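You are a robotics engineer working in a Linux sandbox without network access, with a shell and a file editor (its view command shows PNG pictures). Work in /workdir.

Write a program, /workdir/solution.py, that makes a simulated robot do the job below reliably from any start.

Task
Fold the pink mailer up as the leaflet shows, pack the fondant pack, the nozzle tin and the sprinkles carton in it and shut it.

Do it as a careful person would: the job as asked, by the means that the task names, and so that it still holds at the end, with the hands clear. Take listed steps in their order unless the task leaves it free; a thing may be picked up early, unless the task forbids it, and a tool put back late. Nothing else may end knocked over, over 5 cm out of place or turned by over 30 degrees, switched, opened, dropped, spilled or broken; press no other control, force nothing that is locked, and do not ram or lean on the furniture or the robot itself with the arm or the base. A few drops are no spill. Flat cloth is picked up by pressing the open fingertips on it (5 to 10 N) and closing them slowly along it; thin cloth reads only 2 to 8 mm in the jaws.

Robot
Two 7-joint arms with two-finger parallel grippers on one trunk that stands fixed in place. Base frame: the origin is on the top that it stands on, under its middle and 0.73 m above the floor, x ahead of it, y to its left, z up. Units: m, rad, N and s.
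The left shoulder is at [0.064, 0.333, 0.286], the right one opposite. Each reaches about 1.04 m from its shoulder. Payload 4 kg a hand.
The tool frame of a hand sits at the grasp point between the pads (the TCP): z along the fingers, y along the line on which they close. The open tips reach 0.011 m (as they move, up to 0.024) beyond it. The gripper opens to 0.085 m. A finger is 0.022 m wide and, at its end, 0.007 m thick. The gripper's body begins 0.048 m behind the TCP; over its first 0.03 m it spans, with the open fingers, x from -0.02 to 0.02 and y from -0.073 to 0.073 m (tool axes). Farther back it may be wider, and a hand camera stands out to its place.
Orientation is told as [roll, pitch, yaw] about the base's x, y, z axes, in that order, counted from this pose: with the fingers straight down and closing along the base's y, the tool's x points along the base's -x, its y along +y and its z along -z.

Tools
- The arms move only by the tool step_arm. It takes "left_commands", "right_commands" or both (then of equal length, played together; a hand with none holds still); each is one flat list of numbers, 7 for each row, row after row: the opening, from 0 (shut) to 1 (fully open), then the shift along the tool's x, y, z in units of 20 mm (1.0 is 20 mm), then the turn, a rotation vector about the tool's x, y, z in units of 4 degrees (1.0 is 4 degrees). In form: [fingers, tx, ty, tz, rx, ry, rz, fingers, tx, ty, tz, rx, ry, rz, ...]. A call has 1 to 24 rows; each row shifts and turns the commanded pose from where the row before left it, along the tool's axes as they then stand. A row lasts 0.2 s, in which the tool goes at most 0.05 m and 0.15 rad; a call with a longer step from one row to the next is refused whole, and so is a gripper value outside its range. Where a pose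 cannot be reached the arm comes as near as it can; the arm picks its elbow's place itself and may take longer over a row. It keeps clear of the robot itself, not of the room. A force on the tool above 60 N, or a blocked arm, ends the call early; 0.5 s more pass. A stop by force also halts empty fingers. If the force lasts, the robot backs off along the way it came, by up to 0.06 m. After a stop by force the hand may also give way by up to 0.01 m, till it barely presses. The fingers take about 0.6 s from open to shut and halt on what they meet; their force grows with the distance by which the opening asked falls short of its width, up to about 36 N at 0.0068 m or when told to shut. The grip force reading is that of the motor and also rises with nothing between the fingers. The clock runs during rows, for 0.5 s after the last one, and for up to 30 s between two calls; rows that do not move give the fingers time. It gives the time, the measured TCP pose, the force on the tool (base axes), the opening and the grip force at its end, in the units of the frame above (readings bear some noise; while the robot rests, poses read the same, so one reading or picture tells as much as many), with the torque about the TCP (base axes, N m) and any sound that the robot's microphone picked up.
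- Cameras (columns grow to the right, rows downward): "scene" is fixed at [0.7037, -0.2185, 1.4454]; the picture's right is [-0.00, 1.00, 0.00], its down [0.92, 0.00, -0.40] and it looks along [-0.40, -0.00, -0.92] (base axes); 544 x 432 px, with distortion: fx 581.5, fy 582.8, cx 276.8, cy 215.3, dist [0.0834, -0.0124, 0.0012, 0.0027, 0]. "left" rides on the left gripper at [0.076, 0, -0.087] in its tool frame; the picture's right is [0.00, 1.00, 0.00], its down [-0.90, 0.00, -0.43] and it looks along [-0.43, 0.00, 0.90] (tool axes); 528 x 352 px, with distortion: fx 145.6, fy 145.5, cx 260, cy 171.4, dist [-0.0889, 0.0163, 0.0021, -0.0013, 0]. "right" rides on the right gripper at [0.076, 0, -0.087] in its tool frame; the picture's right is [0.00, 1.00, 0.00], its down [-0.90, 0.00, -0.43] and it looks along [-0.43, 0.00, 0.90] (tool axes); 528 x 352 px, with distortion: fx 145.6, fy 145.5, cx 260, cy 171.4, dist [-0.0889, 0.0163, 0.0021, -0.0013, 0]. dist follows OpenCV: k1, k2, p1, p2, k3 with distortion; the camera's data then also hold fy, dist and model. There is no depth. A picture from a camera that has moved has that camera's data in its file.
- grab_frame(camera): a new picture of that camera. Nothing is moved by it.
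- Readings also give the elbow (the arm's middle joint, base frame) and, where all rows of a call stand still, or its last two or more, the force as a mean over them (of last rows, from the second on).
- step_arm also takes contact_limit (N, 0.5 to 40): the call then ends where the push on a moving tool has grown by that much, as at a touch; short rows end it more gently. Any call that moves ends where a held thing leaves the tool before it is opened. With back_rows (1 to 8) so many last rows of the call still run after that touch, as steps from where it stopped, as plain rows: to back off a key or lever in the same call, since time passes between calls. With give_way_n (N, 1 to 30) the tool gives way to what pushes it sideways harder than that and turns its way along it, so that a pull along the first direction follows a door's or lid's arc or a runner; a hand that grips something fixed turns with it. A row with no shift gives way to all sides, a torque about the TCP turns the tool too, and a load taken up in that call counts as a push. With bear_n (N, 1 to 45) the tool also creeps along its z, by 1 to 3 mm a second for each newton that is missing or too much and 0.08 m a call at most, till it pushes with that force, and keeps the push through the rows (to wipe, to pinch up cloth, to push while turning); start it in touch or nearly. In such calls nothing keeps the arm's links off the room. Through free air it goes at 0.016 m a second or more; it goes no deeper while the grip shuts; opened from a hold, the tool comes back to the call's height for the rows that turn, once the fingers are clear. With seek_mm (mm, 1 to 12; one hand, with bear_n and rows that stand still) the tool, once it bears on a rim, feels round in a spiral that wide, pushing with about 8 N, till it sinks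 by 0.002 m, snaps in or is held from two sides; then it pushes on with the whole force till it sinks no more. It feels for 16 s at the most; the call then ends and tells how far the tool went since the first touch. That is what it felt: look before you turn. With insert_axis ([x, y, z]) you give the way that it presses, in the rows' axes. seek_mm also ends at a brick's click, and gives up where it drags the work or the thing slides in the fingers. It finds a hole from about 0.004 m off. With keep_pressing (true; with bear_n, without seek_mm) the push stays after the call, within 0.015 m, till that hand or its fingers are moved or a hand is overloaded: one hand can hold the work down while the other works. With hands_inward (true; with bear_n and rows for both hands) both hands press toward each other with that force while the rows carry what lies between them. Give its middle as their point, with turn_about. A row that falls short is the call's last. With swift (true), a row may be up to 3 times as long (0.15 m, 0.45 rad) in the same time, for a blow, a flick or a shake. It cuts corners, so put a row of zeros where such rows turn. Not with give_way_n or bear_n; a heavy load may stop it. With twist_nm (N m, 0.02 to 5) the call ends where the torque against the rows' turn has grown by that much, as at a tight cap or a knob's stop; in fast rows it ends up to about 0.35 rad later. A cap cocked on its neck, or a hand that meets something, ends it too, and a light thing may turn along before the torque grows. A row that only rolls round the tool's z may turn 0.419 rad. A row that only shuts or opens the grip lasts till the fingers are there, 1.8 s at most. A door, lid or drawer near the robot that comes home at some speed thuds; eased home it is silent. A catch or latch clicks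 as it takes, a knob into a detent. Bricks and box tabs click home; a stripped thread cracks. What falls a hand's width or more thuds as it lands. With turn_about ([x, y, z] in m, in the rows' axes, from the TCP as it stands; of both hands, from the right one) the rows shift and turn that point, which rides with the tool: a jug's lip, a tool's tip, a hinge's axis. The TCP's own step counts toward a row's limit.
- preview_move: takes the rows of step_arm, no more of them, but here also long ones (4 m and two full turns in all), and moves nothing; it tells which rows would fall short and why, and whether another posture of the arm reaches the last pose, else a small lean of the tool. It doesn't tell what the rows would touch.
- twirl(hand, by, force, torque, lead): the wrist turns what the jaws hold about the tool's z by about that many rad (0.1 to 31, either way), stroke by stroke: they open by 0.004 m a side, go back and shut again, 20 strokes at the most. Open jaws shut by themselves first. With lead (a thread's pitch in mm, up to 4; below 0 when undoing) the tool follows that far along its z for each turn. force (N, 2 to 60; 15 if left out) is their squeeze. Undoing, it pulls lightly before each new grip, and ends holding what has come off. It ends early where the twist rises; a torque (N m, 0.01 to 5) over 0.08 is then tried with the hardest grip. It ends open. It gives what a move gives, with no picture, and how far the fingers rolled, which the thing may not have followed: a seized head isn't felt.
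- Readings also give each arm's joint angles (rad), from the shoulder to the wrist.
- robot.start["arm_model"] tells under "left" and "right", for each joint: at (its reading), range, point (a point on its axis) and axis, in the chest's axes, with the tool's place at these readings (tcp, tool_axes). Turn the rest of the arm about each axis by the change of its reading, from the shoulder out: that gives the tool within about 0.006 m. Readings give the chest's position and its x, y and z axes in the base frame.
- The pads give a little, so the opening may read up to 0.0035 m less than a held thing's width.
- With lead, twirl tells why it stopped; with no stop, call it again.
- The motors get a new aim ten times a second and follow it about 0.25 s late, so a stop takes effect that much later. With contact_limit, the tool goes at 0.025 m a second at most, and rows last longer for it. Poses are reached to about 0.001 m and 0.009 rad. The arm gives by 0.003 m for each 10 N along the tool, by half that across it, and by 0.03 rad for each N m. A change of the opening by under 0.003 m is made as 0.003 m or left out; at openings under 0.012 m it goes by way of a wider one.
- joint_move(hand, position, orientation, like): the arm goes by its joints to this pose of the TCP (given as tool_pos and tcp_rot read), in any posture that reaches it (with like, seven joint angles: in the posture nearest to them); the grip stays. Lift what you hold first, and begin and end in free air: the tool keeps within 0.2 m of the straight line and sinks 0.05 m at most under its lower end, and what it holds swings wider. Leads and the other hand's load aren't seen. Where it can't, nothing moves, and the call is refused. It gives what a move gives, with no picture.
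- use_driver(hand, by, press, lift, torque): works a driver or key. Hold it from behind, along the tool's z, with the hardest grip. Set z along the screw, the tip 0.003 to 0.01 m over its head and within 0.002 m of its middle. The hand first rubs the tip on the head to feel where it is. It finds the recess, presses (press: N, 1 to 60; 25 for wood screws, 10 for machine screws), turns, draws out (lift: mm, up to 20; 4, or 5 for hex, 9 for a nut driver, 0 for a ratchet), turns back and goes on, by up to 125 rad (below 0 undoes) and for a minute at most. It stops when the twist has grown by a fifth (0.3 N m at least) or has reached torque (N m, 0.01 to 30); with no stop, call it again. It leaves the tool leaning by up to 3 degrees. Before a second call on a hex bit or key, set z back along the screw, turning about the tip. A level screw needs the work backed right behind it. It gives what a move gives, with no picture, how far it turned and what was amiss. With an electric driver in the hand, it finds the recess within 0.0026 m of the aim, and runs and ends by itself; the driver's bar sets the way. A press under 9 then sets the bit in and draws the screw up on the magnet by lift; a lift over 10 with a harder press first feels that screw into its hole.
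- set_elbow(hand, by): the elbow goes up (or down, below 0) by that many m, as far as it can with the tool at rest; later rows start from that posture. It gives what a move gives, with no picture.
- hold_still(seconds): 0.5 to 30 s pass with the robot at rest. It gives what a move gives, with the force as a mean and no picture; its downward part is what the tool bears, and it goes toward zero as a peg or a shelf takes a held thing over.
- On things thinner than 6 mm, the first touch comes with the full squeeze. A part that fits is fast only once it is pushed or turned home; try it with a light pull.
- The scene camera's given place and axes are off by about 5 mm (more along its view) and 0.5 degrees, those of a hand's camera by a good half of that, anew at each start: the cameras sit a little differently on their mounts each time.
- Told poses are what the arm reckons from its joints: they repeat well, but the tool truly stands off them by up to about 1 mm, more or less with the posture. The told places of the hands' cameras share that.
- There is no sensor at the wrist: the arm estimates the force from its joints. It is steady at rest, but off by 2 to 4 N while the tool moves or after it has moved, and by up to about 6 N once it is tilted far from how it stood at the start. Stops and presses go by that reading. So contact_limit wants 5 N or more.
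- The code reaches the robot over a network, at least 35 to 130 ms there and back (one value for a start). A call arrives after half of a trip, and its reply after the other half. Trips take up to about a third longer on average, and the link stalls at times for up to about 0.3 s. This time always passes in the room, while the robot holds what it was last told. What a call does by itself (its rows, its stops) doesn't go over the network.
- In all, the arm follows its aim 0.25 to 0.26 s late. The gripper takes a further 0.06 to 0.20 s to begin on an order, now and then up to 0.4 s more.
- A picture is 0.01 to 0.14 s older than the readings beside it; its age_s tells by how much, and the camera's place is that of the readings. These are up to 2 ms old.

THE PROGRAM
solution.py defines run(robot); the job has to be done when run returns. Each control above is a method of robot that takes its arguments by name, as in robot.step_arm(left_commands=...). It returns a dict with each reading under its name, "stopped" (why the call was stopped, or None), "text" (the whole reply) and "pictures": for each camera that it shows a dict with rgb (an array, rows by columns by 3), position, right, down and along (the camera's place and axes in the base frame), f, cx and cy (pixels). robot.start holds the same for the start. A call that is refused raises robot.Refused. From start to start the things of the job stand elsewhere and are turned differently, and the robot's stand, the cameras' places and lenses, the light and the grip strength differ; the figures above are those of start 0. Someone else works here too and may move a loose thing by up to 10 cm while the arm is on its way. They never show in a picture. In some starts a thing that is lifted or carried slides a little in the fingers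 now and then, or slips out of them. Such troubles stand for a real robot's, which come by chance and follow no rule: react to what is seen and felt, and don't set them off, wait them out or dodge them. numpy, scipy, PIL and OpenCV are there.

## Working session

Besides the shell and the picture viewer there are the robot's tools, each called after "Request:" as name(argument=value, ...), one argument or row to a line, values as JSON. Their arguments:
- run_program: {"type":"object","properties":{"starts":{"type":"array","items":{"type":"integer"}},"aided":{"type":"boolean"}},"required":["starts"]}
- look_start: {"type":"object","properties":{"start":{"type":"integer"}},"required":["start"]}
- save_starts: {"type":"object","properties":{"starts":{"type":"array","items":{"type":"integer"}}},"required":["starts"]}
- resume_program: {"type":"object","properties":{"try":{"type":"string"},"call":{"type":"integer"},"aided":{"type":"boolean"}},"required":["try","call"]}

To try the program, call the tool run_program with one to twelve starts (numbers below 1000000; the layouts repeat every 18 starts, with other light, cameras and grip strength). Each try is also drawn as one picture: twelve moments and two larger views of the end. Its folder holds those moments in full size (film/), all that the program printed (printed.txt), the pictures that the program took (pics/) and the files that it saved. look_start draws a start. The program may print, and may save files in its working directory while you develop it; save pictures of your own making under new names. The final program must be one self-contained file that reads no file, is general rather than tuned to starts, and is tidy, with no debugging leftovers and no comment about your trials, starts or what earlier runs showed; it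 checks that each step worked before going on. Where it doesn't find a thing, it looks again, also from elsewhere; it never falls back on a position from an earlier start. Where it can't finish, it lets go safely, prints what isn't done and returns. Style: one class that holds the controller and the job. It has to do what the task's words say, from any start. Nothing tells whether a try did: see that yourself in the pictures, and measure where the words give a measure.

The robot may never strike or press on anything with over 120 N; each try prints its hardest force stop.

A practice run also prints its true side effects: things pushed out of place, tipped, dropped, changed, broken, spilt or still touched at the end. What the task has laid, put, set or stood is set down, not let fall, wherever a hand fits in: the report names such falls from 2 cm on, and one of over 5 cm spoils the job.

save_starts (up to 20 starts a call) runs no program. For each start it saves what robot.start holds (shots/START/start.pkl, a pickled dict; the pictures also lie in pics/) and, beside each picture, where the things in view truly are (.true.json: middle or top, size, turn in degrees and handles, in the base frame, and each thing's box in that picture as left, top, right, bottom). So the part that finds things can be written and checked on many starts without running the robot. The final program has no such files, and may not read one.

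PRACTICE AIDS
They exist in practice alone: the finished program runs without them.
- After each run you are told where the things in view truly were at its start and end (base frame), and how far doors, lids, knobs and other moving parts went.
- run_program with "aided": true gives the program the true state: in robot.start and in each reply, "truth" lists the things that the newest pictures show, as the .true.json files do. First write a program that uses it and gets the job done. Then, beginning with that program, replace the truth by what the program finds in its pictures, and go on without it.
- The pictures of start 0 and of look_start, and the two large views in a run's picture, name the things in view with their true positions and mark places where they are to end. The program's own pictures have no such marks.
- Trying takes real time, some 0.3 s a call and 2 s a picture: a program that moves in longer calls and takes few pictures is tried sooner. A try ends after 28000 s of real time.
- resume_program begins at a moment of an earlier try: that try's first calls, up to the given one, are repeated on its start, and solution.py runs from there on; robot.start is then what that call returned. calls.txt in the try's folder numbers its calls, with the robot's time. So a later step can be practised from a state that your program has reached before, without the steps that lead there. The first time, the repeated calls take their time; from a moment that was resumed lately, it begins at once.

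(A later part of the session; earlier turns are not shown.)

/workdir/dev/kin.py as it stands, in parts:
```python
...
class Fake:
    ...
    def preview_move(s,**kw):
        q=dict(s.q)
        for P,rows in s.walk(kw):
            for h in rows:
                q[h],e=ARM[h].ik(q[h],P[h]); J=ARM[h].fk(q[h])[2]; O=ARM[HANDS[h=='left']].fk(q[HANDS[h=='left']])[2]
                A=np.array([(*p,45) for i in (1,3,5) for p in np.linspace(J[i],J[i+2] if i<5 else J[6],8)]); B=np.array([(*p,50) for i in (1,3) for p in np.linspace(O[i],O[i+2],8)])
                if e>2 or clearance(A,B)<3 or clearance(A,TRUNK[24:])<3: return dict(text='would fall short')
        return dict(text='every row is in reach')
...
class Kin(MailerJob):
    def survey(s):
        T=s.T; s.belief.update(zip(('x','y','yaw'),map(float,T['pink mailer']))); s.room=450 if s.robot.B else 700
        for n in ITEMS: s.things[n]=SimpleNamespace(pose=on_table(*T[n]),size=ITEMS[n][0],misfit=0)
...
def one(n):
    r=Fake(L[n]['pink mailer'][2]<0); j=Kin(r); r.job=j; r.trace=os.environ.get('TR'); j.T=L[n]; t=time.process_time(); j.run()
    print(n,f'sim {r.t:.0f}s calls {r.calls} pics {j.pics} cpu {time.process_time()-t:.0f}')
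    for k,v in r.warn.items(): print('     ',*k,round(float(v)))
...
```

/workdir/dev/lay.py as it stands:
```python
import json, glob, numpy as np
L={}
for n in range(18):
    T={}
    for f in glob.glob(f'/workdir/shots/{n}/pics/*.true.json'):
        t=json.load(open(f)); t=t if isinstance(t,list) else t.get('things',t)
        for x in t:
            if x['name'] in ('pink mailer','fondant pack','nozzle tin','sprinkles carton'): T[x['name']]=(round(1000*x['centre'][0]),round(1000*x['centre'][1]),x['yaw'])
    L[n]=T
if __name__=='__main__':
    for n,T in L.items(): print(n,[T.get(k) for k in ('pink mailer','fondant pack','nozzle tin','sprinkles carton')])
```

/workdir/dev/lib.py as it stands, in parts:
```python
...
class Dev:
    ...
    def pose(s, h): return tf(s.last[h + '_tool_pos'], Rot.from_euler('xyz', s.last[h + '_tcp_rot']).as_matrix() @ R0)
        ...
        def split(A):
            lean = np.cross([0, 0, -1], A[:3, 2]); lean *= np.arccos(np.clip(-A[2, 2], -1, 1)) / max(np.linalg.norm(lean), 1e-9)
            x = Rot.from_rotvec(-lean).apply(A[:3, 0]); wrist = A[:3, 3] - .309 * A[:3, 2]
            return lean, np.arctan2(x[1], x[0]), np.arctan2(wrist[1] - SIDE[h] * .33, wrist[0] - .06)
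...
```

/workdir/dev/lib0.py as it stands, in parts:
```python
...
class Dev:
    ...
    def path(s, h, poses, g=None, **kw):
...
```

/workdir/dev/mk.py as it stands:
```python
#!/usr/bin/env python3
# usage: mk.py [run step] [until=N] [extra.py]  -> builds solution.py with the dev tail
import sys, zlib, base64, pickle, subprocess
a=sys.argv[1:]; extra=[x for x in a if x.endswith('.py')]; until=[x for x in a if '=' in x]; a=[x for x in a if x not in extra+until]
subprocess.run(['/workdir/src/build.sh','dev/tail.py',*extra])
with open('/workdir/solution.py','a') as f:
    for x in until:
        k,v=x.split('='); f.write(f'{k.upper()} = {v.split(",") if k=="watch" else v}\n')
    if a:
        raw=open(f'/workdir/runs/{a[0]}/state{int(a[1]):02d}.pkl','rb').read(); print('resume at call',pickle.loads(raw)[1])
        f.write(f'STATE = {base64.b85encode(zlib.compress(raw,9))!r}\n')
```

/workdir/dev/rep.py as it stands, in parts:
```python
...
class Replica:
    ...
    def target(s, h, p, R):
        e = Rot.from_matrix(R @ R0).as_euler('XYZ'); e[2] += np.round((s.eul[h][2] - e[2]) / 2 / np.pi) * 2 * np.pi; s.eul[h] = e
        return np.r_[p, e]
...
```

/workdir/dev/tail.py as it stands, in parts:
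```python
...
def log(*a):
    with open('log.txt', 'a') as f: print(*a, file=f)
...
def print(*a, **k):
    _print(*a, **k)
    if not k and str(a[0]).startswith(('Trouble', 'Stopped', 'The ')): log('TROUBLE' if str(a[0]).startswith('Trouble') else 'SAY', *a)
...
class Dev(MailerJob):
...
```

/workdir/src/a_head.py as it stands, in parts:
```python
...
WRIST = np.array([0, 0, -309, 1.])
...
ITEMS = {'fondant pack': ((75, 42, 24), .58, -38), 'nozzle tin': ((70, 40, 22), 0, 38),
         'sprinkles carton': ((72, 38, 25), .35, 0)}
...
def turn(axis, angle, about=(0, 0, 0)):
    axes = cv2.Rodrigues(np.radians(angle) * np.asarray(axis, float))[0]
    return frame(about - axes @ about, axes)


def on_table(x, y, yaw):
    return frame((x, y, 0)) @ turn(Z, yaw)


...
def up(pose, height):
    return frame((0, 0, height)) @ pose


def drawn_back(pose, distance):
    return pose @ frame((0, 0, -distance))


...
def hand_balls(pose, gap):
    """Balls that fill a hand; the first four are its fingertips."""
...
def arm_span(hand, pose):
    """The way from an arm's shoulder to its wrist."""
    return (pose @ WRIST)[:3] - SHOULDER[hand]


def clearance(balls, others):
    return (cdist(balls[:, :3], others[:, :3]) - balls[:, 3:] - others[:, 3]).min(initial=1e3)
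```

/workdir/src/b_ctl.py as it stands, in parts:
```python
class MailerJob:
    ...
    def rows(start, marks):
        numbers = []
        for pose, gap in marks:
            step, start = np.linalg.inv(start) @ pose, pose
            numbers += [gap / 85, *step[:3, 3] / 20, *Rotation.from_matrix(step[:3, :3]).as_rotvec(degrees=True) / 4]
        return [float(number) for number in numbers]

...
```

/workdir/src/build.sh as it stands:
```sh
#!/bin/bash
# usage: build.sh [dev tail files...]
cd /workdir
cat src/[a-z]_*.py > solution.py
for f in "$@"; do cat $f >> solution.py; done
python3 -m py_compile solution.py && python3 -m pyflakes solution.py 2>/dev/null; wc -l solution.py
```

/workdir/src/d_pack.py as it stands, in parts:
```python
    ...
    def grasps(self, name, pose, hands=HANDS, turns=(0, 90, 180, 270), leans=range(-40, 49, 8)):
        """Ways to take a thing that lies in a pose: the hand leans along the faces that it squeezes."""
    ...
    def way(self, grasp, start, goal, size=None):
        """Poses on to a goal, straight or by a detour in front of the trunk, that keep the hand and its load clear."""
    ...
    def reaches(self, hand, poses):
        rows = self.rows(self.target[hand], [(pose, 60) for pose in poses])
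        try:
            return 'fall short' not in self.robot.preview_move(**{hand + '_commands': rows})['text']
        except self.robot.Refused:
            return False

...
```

```bash
cd /workdir/dev; cat > /tmp/t6.py <<'E'
import sys; sys.path.insert(0,'/workdir/dev')
exec(open('/workdir/dev/kin.py').read().split('def one(n)')[0])
n=7; r=Fake(False); j=Kin(r); r.job=j; j.T=L[n]; j.survey(); j.things['nozzle tin'].pose=on_table(290,330,0)
name='sprinkles carton'; t=j.things[name]; print(L[n])
for g in sorted(j.grasps(name,t.pose),key=lambda g:g.cost):
    take=t.pose@turn(Z,g.angle)@g.hold; w=j.way(g,None,up(drawn_back(take,20),35))
    print(g.hand,g.angle,round(np.degrees(np.arcsin(-g.hold[0,2]))),round(g.cost),bool(w),w and j.reaches(g.hand,w+[take]),(take@WRIST)[:3],round(np.linalg.norm(arm_span(g.hand,take))),round(clearance(hand_balls(take,g.gap),g.obstacles)))
for n in range(18): print(n,[L[n][k] for k in ITEMS if abs(L[n][k][1])<330 and L[n][k][0]<130],end='; ')
E
python3 /tmp/t6.py | cut -c1-900; grep -h "PICK" ../runs/07[2346]*/log.txt | awk '{for(i=1;i<=NF;i++) if($i=="lean") print $(i-3),$(i-1),$(i+1)}' | sort | uniq -c | sort -k2 | tr '\n' ';' | tr -s ' '
```

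```text
{'pink mailer': (271, -71, 91.0), 'fondant pack': (239, -417, -7.0), 'nozzle tin': (232, 281, 65.0), 'sprinkles carton': (3, 222, -18.0)}
left 0 48 20 True True [237. 146. 235.] 261 12
right 0 8 40 True True [ 47. 208. 335.] 540 7
right 0 16 41 True True [ 90. 194. 327.] 526 6
right 0 24 42 True True [131. 180. 312.] 516 7
right 0 32 44 True True [170. 168. 292.] 510 10
right 0 40 48 True True [206. 156. 266.] 508 11
right 180 -8 48 True True [ 47. 208. 335.] 540 7
right 0 0 48 True True [  3. 222. 336.] 557 9
right 180 0 48 True True [  3. 222. 336.] 557 9
right 180 -16 49 True True [ 90. 194. 327.] 526 6
right 180 8 49 True True [-41. 236. 335.] 577 13
right 180 -24 50 True True [131. 180. 312.] 516 7
right 180 -32 52 True True [170. 168. 292.] 510 10
right 0 48 53 True True [237. 146. 235.] 510 12
right 180 -40 56 False None [206. 156. 266.] 508 11
right 0 -8 57 True True [-41. 236. 335.] 577 13
right 90 -16 67 True True [-25. 137. 320.] 476 4
right 90 -24 71 True False [-38.  97. 306.] 438 14
right 270 16 75 True True [-25. 137. 320.] 476 43
right 270 24 78 True False [-38.  97. 306.] 438 14
0 [(6, 182, -155)]; 1 []; 2 [(111, 137, -138.0)]; 3 [(36, 175, 50.0)]; 4 []; 5 [(107, -192, 125.0)]; 6 [(14, -106, -70.0)]; 7 [(3, 222, -18.0)]; 8 [(91, 226, 119.0)]; 9 [(9, -92, -161.0)]; 10 [(70, -95, 60.0)]; 11 [(56, 107, -152.0)]; 12 [(112, 65, -130.0)]; 13 [(98, 193, 162.0)]; 14 [(-2, 147, -27.0)]; 15 [(128, 203, -65.0)]; 16 [(33, 204, -58.0)]; 17 [(89, 131, -6.0)]; 
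 14 left 0 16; 11 left 0 24; 10 left 0 32; 47 left 0 8; 4 left 180 -8; 9 left 180 16; 5 left 180 24; 4 left 180 32; 4 left 180 48; 39 left 180 8; 3 left 270 24; 3 left 270 32; 4 left 270 8; 1 right 0 -16; 25 right 0 0; 9 right 0 16; 10 right 0 24; 1 right 0 32; 26 right 0 8; 1 right 180 -8; 3 right 180 16; 5 right 180 24; 21 right 180 8; 2 right 270 -24;
```

```bash
cd /workdir; cat > dev/x_prev.py <<'E'
def _clear(s):
    name='sprinkles carton'; t=s.things[name]; s.things['nozzle tin'].pose=on_table(290,330,0)
    for g in sorted(s.grasps(name,t.pose),key=lambda g:g.cost):
        take=t.pose@turn(Z,g.angle)@g.hold; w=s.way(g,None,up(drawn_back(take,20),35))
        txt=w and s.robot.preview_move(**{g.hand+'_commands': s.rows(s.target[g.hand],[(p,60) for p in w+[take]])})['text']
        log('CAND',g.hand,g.angle,round(np.degrees(np.arcsin(-g.hold[0,2]))),round(g.cost),repr(txt)[:330])
Dev.clear_table=_clear
E
python3 dev/mk.py 076_start115 1 until=2 dev/x_prev.py
```

```text
1773 solution.pyTraceback (most recent call last):
  File "/workdir/dev/mk.py", line 10, in <module>
    raw=open(f'/workdir/runs/{a[0]}/state{int(a[1]):02d}.pkl','rb').read(); print('resume at call',pickle.loads(raw)[1])
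                                                                                                   ~~~~~~~~~~~~^^^^^
AttributeError: Can't get attribute 'Refused' on <module '__main__' from '/workdir/dev/mk.py'>
```

Request:
resume_program(
  try="076_start115",
  call=13,
  aided=true,
)

```text
start 115: the program ran to its end; ended at 47 s after 33 calls; force stops 0; side effects: none; picture: runs/077_start115/film.png
truly, at the start (base frame, m): pink mailer middle [0.271, -0.071, 0.002], turned 91.0 degrees; fondant pack middle [0.239, -0.417, 0.012], turned -7.0 degrees; pink mailer inside top [0.267, -0.071, 0.003], turned 91.0 degrees; nozzle tin middle [0.232, 0.281, 0.011], turned 65.0 degrees; sprinkles carton middle [0.003, 0.222, 0.013], turned -18.0 degrees; pink mailer left front ear middle [0.356, -0.195, 0.002], turned to -0.0 degrees (shut 90.0, open 0.0); pink mailer right front ear middle [0.354, 0.055, 0.002], turned to -0.0 degrees (shut 90.0, open 0.0); pink mailer left inner wall middle [0.273, -0.267, 0.002], turned to 0.0 degrees (shut 90.0, open 0.0); pink mailer right inner wall middle [0.269, 0.126, 0.002], turned to 0.0 degrees (shut 90.0, open 0.0); pink mailer left wall top middle [0.273, -0.235, 0.002], turned to 0.0 degrees (shut 90.0, open 0.0); pink mailer right wall top middle [0.27, 0.094, 0.002], turned to 0.0 degrees (shut 90.0, open 0.0); pink mailer left outer wall middle [0.272, -0.203, 0.002], turned to -0.0 degrees (shut 90.0, open 0.0); pink mailer right outer wall middle [0.27, 0.062, 0.002], turned to 0.0 degrees (shut 90.0, open 0.0); pink mailer front wall middle [0.356, -0.07, 0.002], turned to -0.0 degrees (shut 90.0, open 0.0); pink mailer right back ear middle [0.186, 0.053, 0.002], turned to 0.0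 degrees (shut 90.0, open 0.0); pink mailer left back ear middle [0.188, -0.196, 0.002], turned to 0.0 degrees (shut 90.0, open 0.0)
truly, at the end (base frame, m): pink mailer middle [0.271, -0.071, 0.002], turned 91.0 degrees; fondant pack middle [0.239, -0.417, 0.012], turned -7.0 degrees; pink mailer inside top [0.267, -0.071, 0.003], turned 91.0 degrees; nozzle tin middle [0.232, 0.281, 0.011], turned 65.0 degrees; sprinkles carton middle [0.003, 0.222, 0.013], turned -18.0 degrees; pink mailer left inner wall middle [0.273, -0.267, 0.002], turned to 0.0 degrees (shut 90.0, open 0.0); pink mailer left front ear middle [0.356, -0.195, 0.002], turned to -0.0 degrees (shut 90.0, open 0.0); pink mailer left wall top middle [0.273, -0.235, 0.002], turned to 0.0 degrees (shut 90.0, open 0.0); pink mailer left outer wall middle [0.272, -0.203, 0.002], turned to -0.0 degrees (shut 90.0, open 0.0); pink mailer left back ear middle [0.188, -0.196, 0.002], turned to 0.0 degrees (shut 90.0, open 0.0); pink mailer right inner wall middle [0.269, 0.126, 0.002], turned to 0.0 degrees (shut 90.0, open 0.0); pink mailer right wall top middle [0.27, 0.094, 0.002], turned to 0.0 degrees (shut 90.0, open 0.0); pink mailer front wall middle [0.356, -0.07, 0.002], turned to -0.0 degrees (shut 90.0, open 0.0); pink mailer right front ear middle [0.354, 0.055, 0.002], turned to -0.0 degrees (shut 90.0, open 0.0); pink mailer right outer wall middle [0.27, 0.062, 0.002], turned to 0.0 degrees (shut 90.0, open 0.0); pink mailer left lid wing middle [0.102, -0.185, 0.002], turned to 0.0 degrees (shut 90.0, open 0.0)
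truly, parts that move: pink mailer left front ear turns from 90 (shut) to 0 (open) degrees: -0 at the start, -0 to -0 on the way, -0 at the end; pink mailer right front ear turns from 90 (shut) to 0 (open) degrees: -0 at the start, -0 to -0 on the way, -0 at the end; pink mailer left inner wall turns from 90 (shut) to 0 (open) degrees: 0 at the start, 0 to 0 on the way, 0 at the end; pink mailer right inner wall turns from 90 (shut) to 0 (open) degrees: 0 at the start, 0 to 0 on the way, 0 at the end; pink mailer left wall top turns from 90 (shut) to 0 (open) degrees: 0 at the start, 0 to 0 on the way, 0 at the end; pink mailer right wall top turns from 90 (shut) to 0 (open) degrees: 0 at the start, 0 to 0 on the way, 0 at the end; pink mailer left outer wall turns from 90 (shut) to 0 (open) degrees: -0 at the start, -0 to -0 on the way, -0 at the end; pink mailer right outer wall turns from 90 (shut) to 0 (open) degrees: 0 at the start, 0 to 0 on the way, 0 at the end
The mailer is folded, packed and shut.
end 33 31.7
```

```bash
cd /workdir; grep CAND runs/077*/log.txt | sed 's/the arm would//g; s/would fall short//' | cut -c1-260
```

```text
CAND left 180 48 20 "left hand : row 7, 8, 9 (row 7:  meet the robot's body; short by 0.032 m and 0.175 rad; no clear posture reaches the last pose from here; it does with the tool turned by [0.175, -0.052, -0.192] rad about the base axes)"
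CAND right 180 8 40 "right hand : row 8, 9 (row 8:  meet the robot's body; short by 0.01 m and 0.017 rad; no clear posture reaches the last pose from here; it does with the tool turned by [0.244, -0.087, -0.035] rad about the base axes)"
CAND right 180 16 40 "right hand : row 8, 9 (row 8:  meet the robot's body; short by 0.01 m and 0.017 rad; no clear posture reaches the last pose from here; it does with the tool turned by [0.244, -0.087, -0.07] rad about the base axes)"
CAND right 180 24 42 "right hand : row 8, 9 (row 8:  meet the robot's body; short by 0.009 m and 0.017 rad; no clear posture reaches the last pose from here; it does with the tool turned by [0.227, -0.07, -0.105] rad about the base axes)"
CAND right 180 32 44 "right hand : row 8, 9 (row 8:  meet the robot's body; short by 0.006 m and 0.017 rad; no clear posture reaches the last pose from here; it does with the tool turned by [0.209, -0.07, -0.14] rad about the base axes)"
CAND right 180 40 48 "right hand : row 9 (row 9:  meet the robot's body; short by 0.048 m and 0.0 rad; no clear posture reaches the last pose from here; it does with the tool turned by [0.192, -0.07, -0.175] rad about the base axes)"
CAND right 0 -8 48 "right hand : row 8, 9 (row 8:  meet the robot's body; short by 0.01 m and 0.07 rad; no clear posture reaches the last pose from here; it does with the tool turned by [0.227, 0.122, -0.017] rad about the base axes)"
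CAND right 0 0 48 "right hand : row 8, 9 (row 8:  meet the robot's body; short by 0.009 m and 0.052 rad; no clear posture reaches the last pose from here; it does with the tool turned by [0.227, 0.122, 0.0] rad about the base axes)"
CAND right 180 0 48 "right hand : row 8, 9 (row 8:  meet the robot's body; short by 0.01 m and 0.017 rad; no clear posture reaches the last pose from here; it does with the tool turned by [0.244, -0.087, 0.0] rad about the base axes)"
CAND right 0 -16 48 "right hand : row 8, 9 (row 8:  meet the robot's body; short by 0.01 m and 0.07 rad; no clear posture reaches the last pose from here; it does with the tool turned by [0.227, 0.122, -0.052] rad about the base axes)"
CAND right 0 8 49 "right hand : row 8, 9 (row 8:  meet the robot's body; short by 0.007 m and 0.035 rad; no clear posture reaches the last pose from here; it does with the tool turned by [0.227, 0.122, 0.035] rad about the base axes)"
CAND right 0 -24 50 "right hand : row 8, 9 (row 8:  meet the robot's body; short by 0.008 m and 0.052 rad; no clear posture reaches the last pose from here; it does with the tool turned by [0.227, 0.122, -0.07] rad about the base axes)"
CAND right 0 -32 52 "right hand : row 10, 11 (row 10:  meet the robot's body; short by 0.031 m and 0.0 rad; no clear posture reaches the last pose from here; it does with the tool turned by [0.209, 0.122, -0.105] rad about the base axes)"
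CAND right 180 48 52 "right hand : row 9 (row 9:  meet the robot's body; short by 0.033 m and 0.0 rad; no clear posture reaches the last pose from here; it does with the tool turned by [0.175, -0.052, -0.192] rad about the base axes)"
CAND right 0 -40 56 None
CAND right 180 -8 57 "right hand : row 8, 9 (row 8:  meet the robot's body; short by 0.005 m and 0.017 rad; no clear posture reaches the last pose from here; it does with the tool turned by [0.244, -0.087, 0.035] rad about the base axes)"
CAND right 270 -16 67 'every row is in reach'
CAND right 270 -24 71 'every row is in reach'
CAND right 90 16 75 'every row is in reach'
CAND right 90 24 77 'every row is in reach'
```

```bash
cd /workdir; ls; wc -l src/*.py; cat src/build.sh; cat dev/mk.py; cat dev/tail.py
```

```text
__pycache__
dev
geo.py
pics
runs
shots
solution.py
src
start0
v
  179 src/a_head.py
  191 src/b_ctl.py
  376 src/c_vis.py
  367 src/d_pack.py
  344 src/e_fold.py
  131 src/f_shut.py
   48 src/g_run.py
 1636 total
#!/bin/bash
# usage: build.sh [dev tail files...]
cd /workdir
cat src/[a-z]_*.py > solution.py
for f in "$@"; do cat $f >> solution.py; done
python3 -m py_compile solution.py && python3 -m pyflakes solution.py 2>/dev/null; wc -l solution.py
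#!/usr/bin/env python3
# usage: mk.py [run step] [until=N] [extra.py]  -> builds solution.py with the dev tail
import sys, zlib, base64, pickle, subprocess
a=sys.argv[1:]; extra=[x for x in a if x.endswith('.py')]; until=[x for x in a if '=' in x]; a=[x for x in a if x not in extra+until]
subprocess.run(['/workdir/src/build.sh','dev/tail.py',*extra])
with open('/workdir/solution.py','a') as f:
    for x in until:
        k,v=x.split('='); f.write(f'{k.upper()} = {v.split(",") if k=="watch" else v}\n')
    if a:
        raw=open(f'/workdir/runs/{a[0]}/state{int(a[1]):02d}.pkl','rb').read(); print('resume at call',pickle.loads(raw)[1])
        f.write(f'STATE = {base64.b85encode(zlib.compress(raw,9))!r}\n')


import pickle, time, sys, zlib, base64, copy
np.set_printoptions(precision=1, suppress=True, linewidth=220)
TRUE = {'front': 'front wall', 'back': 'back wall', 'lid': 'lid', 'tuck': 'tuck flap'}
for k, s in ((1, 'right'), (-1, 'left')):
    TRUE.update({(a, k): f'{s} {b}' for a, b in (('front ear', 'front ear'), ('back ear', 'back ear'), ('outer', 'outer wall'), ('rim', 'wall top'), ('inner', 'inner wall'), ('wing', 'lid wing'))})
short = lambda n: n if isinstance(n, str) else ''.join(w[:2] for w in n[0].split()) + '+-'[n[1] < 0]
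STATE = None; UNTIL = None; WATCH = (); SILL = False
def log(*a):
    with open('log.txt', 'a') as f: print(*a, file=f)
_print = print
def print(*a, **k):
    _print(*a, **k)
    if not k and str(a[0]).startswith(('Trouble', 'Stopped', 'The ')): log('TROUBLE' if str(a[0]).startswith('Trouble') else 'SAY', *a)
def where():
    f = sys._getframe(1); out = []
    while f:
        n = f.f_code.co_name
        if n not in ('send', 'play', 'move', 'note', 'where', 'attempt', 'step', 'run', '<lambda>', '<listcomp>', 'call', 'report'): out.append(f'{n}:{f.f_lineno}' if len(out) == 0 else n)
        if n == 'attempt': break
        f = f.f_back
    return '<'.join(out[:3])
class Count:
    def __init__(s, robot): s.robot = robot; s.start = robot.start; s.Refused = robot.Refused; s.n = 0
    def __getattr__(s, name):
        def call(**k):
            s.n += 1; return getattr(s.robot, name)(**k)
        return call
class Dev(MailerJob):
    keep = True; said = {}; quiet = False
    def __init__(s, robot):
        s.T = {}; s.fresh = set(); s.dump = []; s.shots = 0; s.sill = {}; super().__init__(Count(robot))
    def note(s, rep):
        for t in rep.get('truth') or []: s.T[t['name']] = t; s.fresh.add(t['name'])
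        ex = [l for l in rep.get('text', '').split('\n') if l and not l.startswith(('left_', 'right_', 'chest', 'time', 'left joints', 'right joints', 'stops so far', 'hardest press'))]
        r = super().note(rep)
        if s.quiet: return r
        if not rep.get('pictures') and hasattr(s, 'belief'):
            out = f"   c{s.robot.n} t{rep.get('time', 0):.0f} {where().rsplit('<', 1)[0]}"
            for h in HANDS:
                P = s.measured(h); key = (tuple(P[:3, 3].round()), round(s.opening(h)))
                if s.said.get(h) != key or abs(np.array(s.last[h + '_ft_force'])).max() > 6:
                    out += f" |{h[0].upper()} {carry(np.linalg.inv(s.box), P[:3, 3] + tip_reach(min(85, s.opening(h))) * P[:3, 2]).round().astype(int)} g{s.opening(h):.0f} F{np.round(s.box[:3, :3].T @ s.last[h + '_ft_force']).astype(int)}"
                s.said[h] = key
                E = 1000 * np.array(s.last[h + '_elbow']); W = (P @ WRIST)[:3]
                A = np.array([(*p, 50) for a, b in ((SHOULDER[h], E), (E, W), (W, W + 200 * P[:3, 2])) for p in np.linspace(a, b, 8)]); A = np.vstack([A, hand_balls(P, 40)])
                c = (np.hypot(np.maximum(467 - A[:, 0], 0), np.maximum(np.abs(A[:, 2] - 382) - 28, 0)) - A[:, 3]).min(); q = np.degrees(s.last[h + '_joint angles'])
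                if c < 20 and SILL or abs(q[6]) > 165: out += f" SILL{h[0]}{c:.0f} q{q.round().astype(int)}"
            if any(w in where() for w in WATCH) and s.T and not where().startswith('grip'):
                s.fresh = set()
                for c in CAMERAS:
                    if c == 'scene' or s.target[c][2, 3] < 140:
                        for t in s.robot.grab_frame(camera=c).get('truth') or []: s.T[t['name']] = t; s.fresh.add(t['name'])
                if 'pink mailer' in s.fresh: out += f" floor{carry(np.linalg.inv(s.box), 1000 * np.array(s.T['pink mailer']['centre'])).round().astype(int)}"
                for n, k in TRUE.items():
                    if 'pink mailer ' + k in s.fresh:
                        t = s.T['pink mailer ' + k]['now']
                        if abs(t - s.said.get(('w', n), 0)) > 1: out += f' {short(n)}={t:.0f}'; s.said['w', n] = t
            log(out, (str(ex)[:230] if ex else '').replace('; the commanded pose is now the measured one', '').replace('stopped in ', ''))
        return r
    def view(s, camera, picture):
        v = super().view(camera, picture); s.shots += 1; v.n = s.shots
        if s.keep:
            pickle.dump(dict(camera=camera, picture={**picture, 'rgb': cv2.imencode('.png', np.asarray(picture['rgb'], np.uint8))[1]}, last={k: x for k, x in s.last.items() if k not in ('pictures', 'truth')}, T=s.T, belief=s.belief, expected=s.expected, white=s.white, things=s.things), open(f'view{s.shots:03d}.pkl', 'wb'))
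        return v
    def true_pose(s):
        m = s.T['pink mailer']; a = m['yaw']
        for n, k, o in (('front wall', -1, 0), ('back wall', 1, 0), ('left outer wall', 1, -90), ('right outer wall', -1, -90)):
            t = s.T.get('pink mailer ' + n)
            if t and 'pink mailer ' + n in s.fresh: b = heading(k * np.array(t['axis'])) + o; a = a + np.clip(wrap(b - a), -.5, .5) if abs(wrap(b - a)) < 3 else b; break
        return np.array([1000 * m['centre'][0], 1000 * m['centre'][1], a])
    def report(s, tag):
        b = s.site; out = f"{tag} t{s.last['time']:.0f} v{s.shots} at{b}"
        if s.T and 'pink mailer' in s.T:
            e = b - s.true_pose(); e[2] = wrap(e[2]); out += f" err{e}{'' if 'pink mailer' in s.fresh else 'OLD'}"
        for n, k in TRUE.items():
            if 'pink mailer ' + k in s.fresh or not s.T:
                t = s.T['pink mailer ' + k]['now'] if s.T else np.nan; key = (round(np.nan_to_num(t) / 3), round(s.belief[n] / 3))
                if s.said.get(n, (0, 0)) != key: out += f" {short(n)}={t:.0f}/{s.belief[n]:.0f}"
                s.said[n] = key
        s.fresh = set(); log(out)
    def thing_errors(s, names=ITEMS):
        for n, t in s.things.items():
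            if n in s.T and n in names:
                T = s.T[n]; log('  THING', n, (1000 * np.array(T['centre'])).round(), T['yaw'], 'err', np.array([*(t.pose[:2, 3] - 1000 * np.array(T['centre'][:2])), wrap(2 * (heading(t.pose[:, 0]) - T['yaw'])) / 2]), f'm{t.misfit:.2f}')
    def locate(s, views, *a, **k):
        t = time.process_time(); r = super().locate(views, *a, **k); s.quiet or s.report(f' LOOK {where()} {"".join(v.camera[0] for v in views)} d{r[0]:.1f} m{r[1]:.3f} cpu{time.process_time() - t:.1f}'); return r
    def gauge(s, name, *a, **k):
        r = super().gauge(name, *a, **k); s.quiet or log(f' GAUGE {short(name)} {r:.0f}'); return r
    def survey(s):
        super().survey(); s.report('SURVEY'); s.thing_errors()
    def fit_thing(s, name, views, place, size):
        t = super().fit_thing(name, views, place, size)
        if not s.quiet and 'pick_up' in where():
            T = s.T.get(name); log(' FIT', name, t and (t.pose[:2, 3].round(1), round(heading(t.pose[:, 0])), round(t.misfit, 2)), T and ((1000 * np.array(T['centre'])).round(), T['yaw']))
        return t
    def pick_up(s, name, g, *a, **k):
        log(f' PICK {name} at {s.things[name].pose[:2, 3]} {g.hand} angle {g.angle} lean {np.degrees(np.arcsin(-g.hold[0, 2])):.0f} cost {g.cost:.0f} for {where()}'); super().pick_up(name, g, *a, **k)
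    SKIP = ('robot', 'last', 'edge_points', 'face_points', 'T', 'fresh', 'dump', 'sill')
    def checkpoint(s, i):
        d = {k: v for k, v in s.__dict__.items() if k not in s.SKIP}
        d['overview'] = [SimpleNamespace(camera=v.camera, told=v.told, f=v.f, centre=v.centre, ground=v.ground.astype(np.int8)) for v in s.overview]
        pickle.dump((i, s.robot.n, d), open(f'state{i:02d}.pkl', 'wb'))
    def steps(s):
        steps = super().steps(); first = 0
        if STATE:
            first, s.robot.n, d = pickle.loads(zlib.decompress(base64.b85decode(STATE))); s.__dict__.update(d)
        def wrapped(i, what, step):
            def call(again):
                if not again: s.checkpoint(i)
                log(f'STEP {i} {what} c{s.robot.n} t{s.last["time"]:.0f}' + ' AGAIN' * again); return step(again)
            return call
        return [(st[0], wrapped(i, *st[:2]), *st[2:]) for i, st in enumerate(steps)][first:UNTIL]
def run(robot):
    job = Dev(robot); job.run(); job.photo('scene'); job.report('END'); print('end', job.robot.n, job.last['time'])
def truth(s, tag='', names=None):
    s.fresh = set()
    for c in CAMERAS:
        for t in s.robot.grab_frame(camera=c).get('truth') or []: s.T[t['name']] = t; s.fresh.add(t['name'])
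    B = np.linalg.inv(on_table(*s.true_pose())); out = f'{tag} true{s.true_pose()} z{s.T["pink mailer"]["centre"][2]}'
    for n, k in TRUE.items():
        t = s.T.get('pink mailer ' + k)
        if t and t['name'] in s.fresh and (names is None or short(n) in names): out += f' {short(n)}={t["now"]}{carry(B, 1000 * np.array(t["centre"])).round().astype(int)}'
    log(out)
def _mend(s):
    old = dict(s.target); MailerJob.mend_targets(s)
    for h in HANDS:
        if s.target[h] is not old[h] and not s.quiet: log(' MEND', h, (s.target[h] - old[h])[:3, 3], round(np.abs(s.target[h] - old[h])[:3, :3].max(), 3))
Dev.mend_targets = _mend
```

```bash
cd /workdir; cat src/a_head.py src/b_ctl.py
```

```text
"""Folds the pink mailer, packs three things in it and shuts it.

Lengths are in mm and angles in degrees. The mailer's frame has its origin on the table under the middle of
the floor panel, u along the length and v toward the lid; `side` is +1 or -1 for the two ends of u.
"""
import itertools
import re
from types import SimpleNamespace

import cv2
import numpy as np
from scipy.optimize import least_squares
from scipy.spatial import cKDTree
from scipy.spatial.distance import cdist
from scipy.spatial.transform import Rotation

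HANDS = ('left', 'right')
CAMERAS = (*HANDS, 'scene')
SIDES = (1, -1)
SITE = ('x', 'y', 'yaw')
FLANK = {'left': 1, 'right': -1}
OTHER = {'left': 'right', 'right': 'left'}
X, Y, Z = np.eye(3)
WORLD = np.eye(4)
FINGERS_DOWN = np.diag([-1., 1., -1.])
SHOULDER = {hand: np.array([60, 330 * FLANK[hand], 286.]) for hand in HANDS}
WRIST = np.array([0, 0, -309, 1.])
UPPER_ARM, FOREARM = 420, 314
RESTING_JOINTS = [0., .19, 0., 2.05, 0., .9, -1.6]
TUCKING_JOINTS = [-1.2, 1.22, -.23, 2.23, -.47, 1.2, -1.]
NEAREST_WRIST = 256
CARRY_HEIGHT = 36
SINKING_SPEED = 85

# Where the fingertips take a back ear to raise the back wall: v and height, while that wall lies flat.
EAR_CORNER, EAR_ROOT = (72, 42), (76.5, 31.5)

# The arms' columns and the post between them, as balls: x, y, z, radius.
TRUNK = np.array([(60, y, z, 50) for y in (-330, 330) for z in range(10, 300, 25)]
                 + [(0, 0, z, 53) for z in (10, 40)] + [(x, 0, 95, 30) for x in range(-100, 51, 25)]
                 + [(45 - z / 4, 0, z, 32) for z in range(120, 620, 25)], float)

# The things in the order of packing: their size, the share of their top that is printed pale, their place along u.
ITEMS = {'fondant pack': ((75, 42, 24), .58, -38), 'nozzle tin': ((70, 40, 22), 0, 38),
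         'sprinkles carton': ((72, 38, 25), .35, 0)}

# Panels of the flat blank: parent, a point on the hinge, the hinge's axis, outline.
PANELS = {
    'floor': (None, (0, 56.5), -X, [(-103, -56.5), (103, -56.5), (103, 56.5), (-103, 56.5)]),
    'front': ('floor', (0, -56.5), -X, [(-100, -114), (100, -114), (100, -56.5), (-100, -56.5)]),
    'back': ('floor', (0, 56.5), X, [(-100, 56.5), (100, 56.5), (100, 114.3), (-100, 114.3)]),
    'lid': ('back', (0, 114.3), X, [(-92, 114.3), (92, 114.3), (92, 224), (-92, 224)]),
    'tuck': ('lid', (0, 224), X, [(-87.5, 224), (87.5, 224), (87.5, 258), (75, 275), (-75, 275), (-87.5, 258)]),
}
for k in SIDES:
    for panel, parent, outline in (
            ('front ear', 'front', [(100, -59.5), (151.5, -60), (151.5, -96), (126, -110), (100, -113)]),
            ('back ear', 'back', [(100, 59.5), (151.5, 60), (151.5, 96), (126, 110), (100, 113)]),
            ('outer', 'floor', [(103, -57), (161.3, -57), (161.3, 57), (103, 57)]),
            ('rim', ('outer', k), [(161.3, -54), (168.2, -54), (168.2, 54), (161.3, 54)]),
            ('inner', ('rim', k), [(168.2, -53.5), (224.3, -50.3), (224.3, 50.3), (168.2, 53.5)]),
            ('wing', 'lid', [(92, 116), (105, 119), (118, 131), (131, 146), (140.5, 165), (140.5, 199), (92, 218)])):
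        PANELS[panel, k] = (parent, (k * outline[0][0], 0), -k * Y, [(k * u, v) for u, v in outline])
FLOOR_CORNERS = [(*corner, 0) for corner in PANELS['floor'][3]]

# Where the mailer lies for each stage (x, y, yaw). Its lid points toward the robot and rises beside the post,
# and the leaning wrists stay within 0.42 m of the trunk.
PLACES = {'flat': (300, 0, 90), 'raising': (315, -58, 120), 'raised': (235, -70, 90), 'first end': (206, -88, 90),
          'second end': (235, 112, 70), 'packing': (245, 0, 90), 'shutting': (166, -90, 90)}


def unit(vector):
    return np.asarray(vector, float) / np.maximum(np.linalg.norm(vector, axis=-1, keepdims=True), 1e-9)


def sin(angle):
    return np.sin(np.radians(angle))


def cos(angle):
    return np.cos(np.radians(angle))


def heading(vector):
    return np.degrees(np.arctan2(vector[1], vector[0]))


def wrap(angle):
    return (angle + 180) % 360 - 180


def square(size):
    return np.ones((size, size), np.uint8)


def frame(origin=(0, 0, 0), axes=np.eye(3)):
    pose = np.eye(4)
    pose[:3, :3], pose[:3, 3] = axes, origin
    return pose


def turn(axis, angle, about=(0, 0, 0)):
    axes = cv2.Rodrigues(np.radians(angle) * np.asarray(axis, float))[0]
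    return frame(about - axes @ about, axes)


def on_table(x, y, yaw):
    return frame((x, y, 0)) @ turn(Z, yaw)


def carry(pose, points):
    return np.asarray(points, float) @ pose[:3, :3].T + pose[:3, 3]


def up(pose, height):
    return frame((0, 0, height)) @ pose


def drawn_back(pose, distance):
    return pose @ frame((0, 0, -distance))


def tip_reach(gap):
    return np.sqrt(57 ** 2 - (gap / 2 - 5.7) ** 2) - 33


def aim(point, camera, lean=(0, 0), gap=0., x=0., y=0.):
    """The tool pose that puts the fingertips, taken at (x, y) of the tool's axes, on a point.

    The hand's camera stands toward the heading `camera`, and the wrist leans toward +u and +v by `lean`.
    """
    along = -unit([*np.tan(np.radians(lean)), 1])
    across = unit(np.cross(along, [cos(camera), sin(camera), 0]))
    axes = np.column_stack([np.cross(across, along), across, along])
    return frame(point - axes @ [x, y, tip_reach(gap)], axes)


def glide(start, goal, count):
    """Places (x, y, yaw) from one to another; a half turn goes clockwise."""
    swing = wrap(goal[2] - start[2] + 60) - 60
    return np.linspace(start, (*goal[:2], start[2] + swing), count + 1)[1:]


def flap_path(length, radius, top, squeeze=10):
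    """Where a finger's edge goes, as (distance out from the hinge, height), to lift a flat flap and to fold it over.

    The finger aims inside the flap's edge by `squeeze`, so that the flap rises with it by friction.
    """
    lift = [((length - squeeze) * cos(a), length * sin(a) - a / 10) for a in (0, 4, 8, 14, 20, 26, 32, 38, 44)]
    over = [(radius * cos(a) + 1.5 * sin(a), 1.5 + radius * sin(a) - 1.5 * cos(a)) for a in np.linspace(80, top, 7)]
    return lift, [(.45 * length, .75 * length)] + over


def lid_frame(tilt):
    """The lid's frame on the standing back wall: the origin on its hinge and z along it."""
    return frame((0, np.interp(tilt, (-3, 30), (59.5, 55.2)), 59.3)) @ turn(X, tilt)


def hand_balls(pose, gap):
    """Balls that fill a hand; the first four are its fingertips."""
    y, z = gap / 2, tip_reach(gap)
    half = [(5, y + 3, z - 5, 6), (-5, y + 3, z - 5, 6), (0, y + 4, z - 22, 11), (0, y + 13, z - 46, 16),
            (0, y / 2 + 30, -58, 18), (0, y / 2 + 6, -48, 18), (0, 36, -82, 26), (60, 22, -155, 30)]
    balls = np.array([(x, side * y, z, radius) for x, y, z, radius in half for side in SIDES]
                     + [(0, 0, -72, 26), (79, 0, -100, 25), (-40, 0, -102, 23), (0, 0, -309, 52)]
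                     + [(0, 0, z, 43) for z in range(-120, -280, -38)], float)
    balls[:, :3] = carry(pose, balls[:, :3])
    return balls


def arm_span(hand, pose):
    """The way from an arm's shoulder to its wrist."""
    return (pose @ WRIST)[:3] - SHOULDER[hand]


def clearance(balls, others):
    return (cdist(balls[:, :3], others[:, :3]) - balls[:, 3:] - others[:, 3]).min(initial=1e3)


class MailerJob:
    """Steers the two arms, finds the things in the pictures and does the job."""

    def __init__(self, robot):
        self.robot, self.last, self.clicks = robot, {}, 0
        self.mishaps = (RuntimeError, ValueError, robot.Refused)
        self.note(robot.start)
        self.target = {hand: self.measured(hand) for hand in HANDS}
        self.gap = {hand: min(85, self.opening(hand)) for hand in HANDS}
        self.edge_points, self.face_points = self.trace_blank()
        self.white = {camera: np.zeros(2) for camera in CAMERAS}
        self.belief = dict.fromkeys(['x', 'y', 'yaw', *PANELS, *itertools.product(CAMERAS, (*range(6), 'blur'))], 0.)
        self.expected, self.done = {}, set()
        self.things, self.touched, self.packed, self.held = {}, set(), [], None
        self.overview, self.room = [], 450

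    # ---- Readings ----

    def note(self, reply):
        self.last.update(reply)
        self.clicks += reply.get('text', '').count('click')
        return reply

    def measured(self, hand):
        axes = Rotation.from_euler('xyz', self.last[hand + '_tcp_rot']).as_matrix() @ FINGERS_DOWN
        return frame(1000 * np.array(self.last[hand + '_tool_pos']), axes)

    def opening(self, hand):
        return 1000 * self.last[hand + '_opening']

    def push(self, hand):
        """The force with which a hand presses down."""
        return self.last[hand + '_ft_force'][2]

    def mend_targets(self):
        """The robot shifts the aim of a hand that lets go under load; this shows once the hand rests in free air."""
        for hand in HANDS:
            pose = self.measured(hand)
            if pose[2, 3] > 75 and np.abs((pose - self.target[hand]) * (100, 100, 100, 1)).max() > 2:
                self.target[hand] = pose

    # ---- Moves ----

    @staticmethod
    def rows(start, marks):
        numbers = []
        for pose, gap in marks:
            step, start = np.linalg.inv(start) @ pose, pose
            numbers += [gap / 85, *step[:3, 3] / 20, *Rotation.from_matrix(step[:3, :3]).as_rotvec(degrees=True) / 4]
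        return [float(number) for number in numbers]

    def send(self, marks, **options):
        """Runs each hand's rows, given as (pose, gap). Returns whether they ran to the end without a touch."""
        while all(marks.values()):
            reply = self.note(self.robot.step_arm(**options, **{
                hand + '_commands': self.rows(self.target[hand], rows[:24]) for hand, rows in marks.items()}))
            stop = reply['stopped'] or ''.join(re.findall(r'out of reach.*', reply['text']))
            row = re.search(r'row (\d+)', stop)
            done = int(row[1]) if row else 24
            for hand, rows in marks.items():
                self.target[hand], self.gap[hand] = rows[:done][-1]
            if stop:
                self.target.update({hand: self.measured(hand) for hand in (HANDS if reply['stopped'] else marks)})
            if 'held thing' in stop and not self.held:
                self.play({hand: [rows[:done][-1]] for hand, rows in marks.items()}, 40, base=WORLD)
            elif reply['stopped'] and 'contact_limit' in options and 'held thing' not in stop:
                return False
            elif stop and not re.search(r'short by 0\.00[0-7] m and 0\.0([01]\d?)? rad', stop):
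                raise RuntimeError(stop)
            marks = {hand: rows[done:] for hand, rows in marks.items()}
        return True

    def play(self, ways, speed=200, spin=37, base=None, **options):
        """Moves hands in step through poses of the mailer's frame, each given alone or as (pose, gap)."""
        base = self.box if base is None else base
        marks = {hand: [(self.target[hand], self.gap[hand])] for hand in ways}
        for steps in itertools.zip_longest(*ways.values()):
            legs = {}
            for hand, step in zip(ways, steps):
                start, gap = marks[hand][-1]
                pose, gap = step if isinstance(step, tuple) else (step, gap)
                end = start if pose is None else base @ pose
                rotation = Rotation.from_matrix(start[:3, :3].T @ end[:3, :3]).as_rotvec(degrees=True)
                legs[hand] = (start, end[:3, 3] - start[:3, 3], rotation, gap)
            seconds = max(max(np.linalg.norm(shift) / speed, np.linalg.norm(rotation) / spin,
                              -shift[2] / SINKING_SPEED * (start[2, 3] + shift[2] < 100))
                          for start, shift, rotation, _ in legs.values())
            count = int(seconds / .2 - 1e-6) + 1
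            for hand, (start, shift, rotation, gap) in legs.items():
                marks[hand] += [(frame(shift * share) @ start @ turn(rotation, share), gap)
                                for share in np.arange(1, count + 1) / count]
        return self.send({hand: rows[1:] for hand, rows in marks.items()}, **options)

    def move(self, hand, *steps, **options):
        return self.play({hand: steps}, **options)

    def grip(self, gaps):
        changes = {hand: [(self.target[hand], gap)] for hand, gap in gaps.items() if gap != self.gap[hand]}
        if changes:
            self.send(changes)

    def pinch(self, *hands):
        self.grip(dict.fromkeys(hands, 0))
        if not all(.7 < self.opening(hand) < 9 for hand in hands):
            raise RuntimeError('the fingers missed the card')

    def wait(self, seconds):
        self.note(self.robot.hold_still(seconds=seconds))

    def swing(self, hand, pose, joints):
        """Goes to a pose of the base frame in the posture nearest to these joint angles."""
        angles = Rotation.from_matrix(pose[:3, :3] @ FINGERS_DOWN).as_euler('xyz')
        position = pose[:3, 3] / 1000
        self.note(self.robot.joint_move(hand=hand, position=list(position), orientation=list(angles), like=joints))
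        self.target[hand] = self.measured(hand)

    def raise_elbow(self, hand):
        """An elbow that has drifted sideways would swing far ahead when the hand leans."""
        if abs(self.last[hand + '_joint angles'][2]) > .2:
            self.note(self.robot.set_elbow(hand=hand, by=.15))

    @staticmethod
    def posture(hand, pose):
        """A pose's roll about the vertical, its lean in the rolled axes and the bearing of its wrist."""
        axis = np.cross(-Z, pose[:3, 2])
        lean = unit(axis) * np.degrees(np.arctan2(np.linalg.norm(axis), -pose[2, 2]))
        roll = heading((turn(lean, -1) @ pose)[:, 0])
        return roll, carry(turn(Z, -roll), lean), heading(arm_span(hand, pose))

    def overhang(self, balls):
        """How far balls stand out beyond the free room ahead, which is deeper below the height of a window sill."""
        room = self.room + np.clip(350 - balls[:, 2] - balls[:, 3], 0, 60) * (balls[:, 1] < 150)
        return max(0, *balls[:, 0] + balls[:, 3] - room)

    def route(self, hand, goal, start=None, count=8):
        """Poses on to a goal that roll the way the last joint allows and keep the wrist off shoulder and room."""
        now = start is None
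        start = self.target[hand] if now else start
        (roll, lean, bearing), (end_roll, end_lean, end_bearing) = self.posture(hand, start), self.posture(hand, goal)
        twist = wrap(roll - bearing)
        if now:
            joint = -FLANK[hand] * np.degrees(self.last[hand + '_joint angles'][6])
            twist = joint + wrap(twist - joint)
        rolled = wrap(end_roll - end_bearing) - twist + wrap(end_bearing - bearing)
        poses = []
        for share in np.arange(1, count) / count:
            pose = (frame((1 - share) * start[:3, 3] + share * goal[:3, 3]) @ turn(Z, roll + share * rolled)
                    @ turn((1 - share) * lean + share * end_lean, 1) @ turn(X, 180))
            pose[0, 3] -= self.overhang(hand_balls(pose, 0))
            arm = arm_span(hand, pose)
            lack = np.sqrt(max(0, NEAREST_WRIST ** 2 - arm[2] ** 2)) - np.hypot(*arm[:2])
            poses.append(frame(max(0, lack) * unit(arm * (1, 1, 0))) @ pose)
        return poses + [goal]

    def travel(self, goals, base=None):
        base = self.box if base is None else base
        goals = {hand: base @ goal for hand, goal in goals.items()}
        far = {hand: goal for hand, goal in goals.items() if np.abs(goal - self.target[hand]).max() > 1e-3}
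        if far:
            self.play({hand: self.route(hand, goal) for hand, goal in far.items()}, 240, 42, WORLD)

    def lift(self, hand, height):
        self.move(hand, up(self.target[hand], height), base=WORLD)

    @staticmethod
    def aside(hand):
        return aim((365, 320 * FLANK[hand], 170), 90 * FLANK[hand])

    def rest(self, *hands):
        """Takes hands out of the way, and straightens an arm whose elbow has drifted to one side."""
        self.travel({hand: self.aside(hand) for hand in hands or HANDS}, WORLD)
        for hand in hands or HANDS:
            if np.abs(np.subtract(self.last[hand + '_joint angles'], RESTING_JOINTS)).max() > .3:
                self.swing(hand, self.aside(hand), RESTING_JOINTS)

    def withdraw(self, hands=HANDS):
        """Sets down what is held, lets go of the card and takes these hands out of the way."""
        if self.held:
            self.let_down()
        for hand in hands:
            self.target[hand] = self.measured(hand)
        self.grip({hand: max(self.gap[hand], 30) for hand in hands})
        for hand in hands:
            if self.target[hand][2, 3] < 190:
                try:
                    self.move(hand, drawn_back(self.target[hand], 45), base=WORLD, speed=80)
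                except RuntimeError as trouble:
                    print(f'The {hand} hand cannot draw straight back: {trouble}.')
                self.travel({hand: up(self.target[hand], max(0, 150 - self.target[hand][2, 3]))}, WORLD)
        self.rest(*hands)
```

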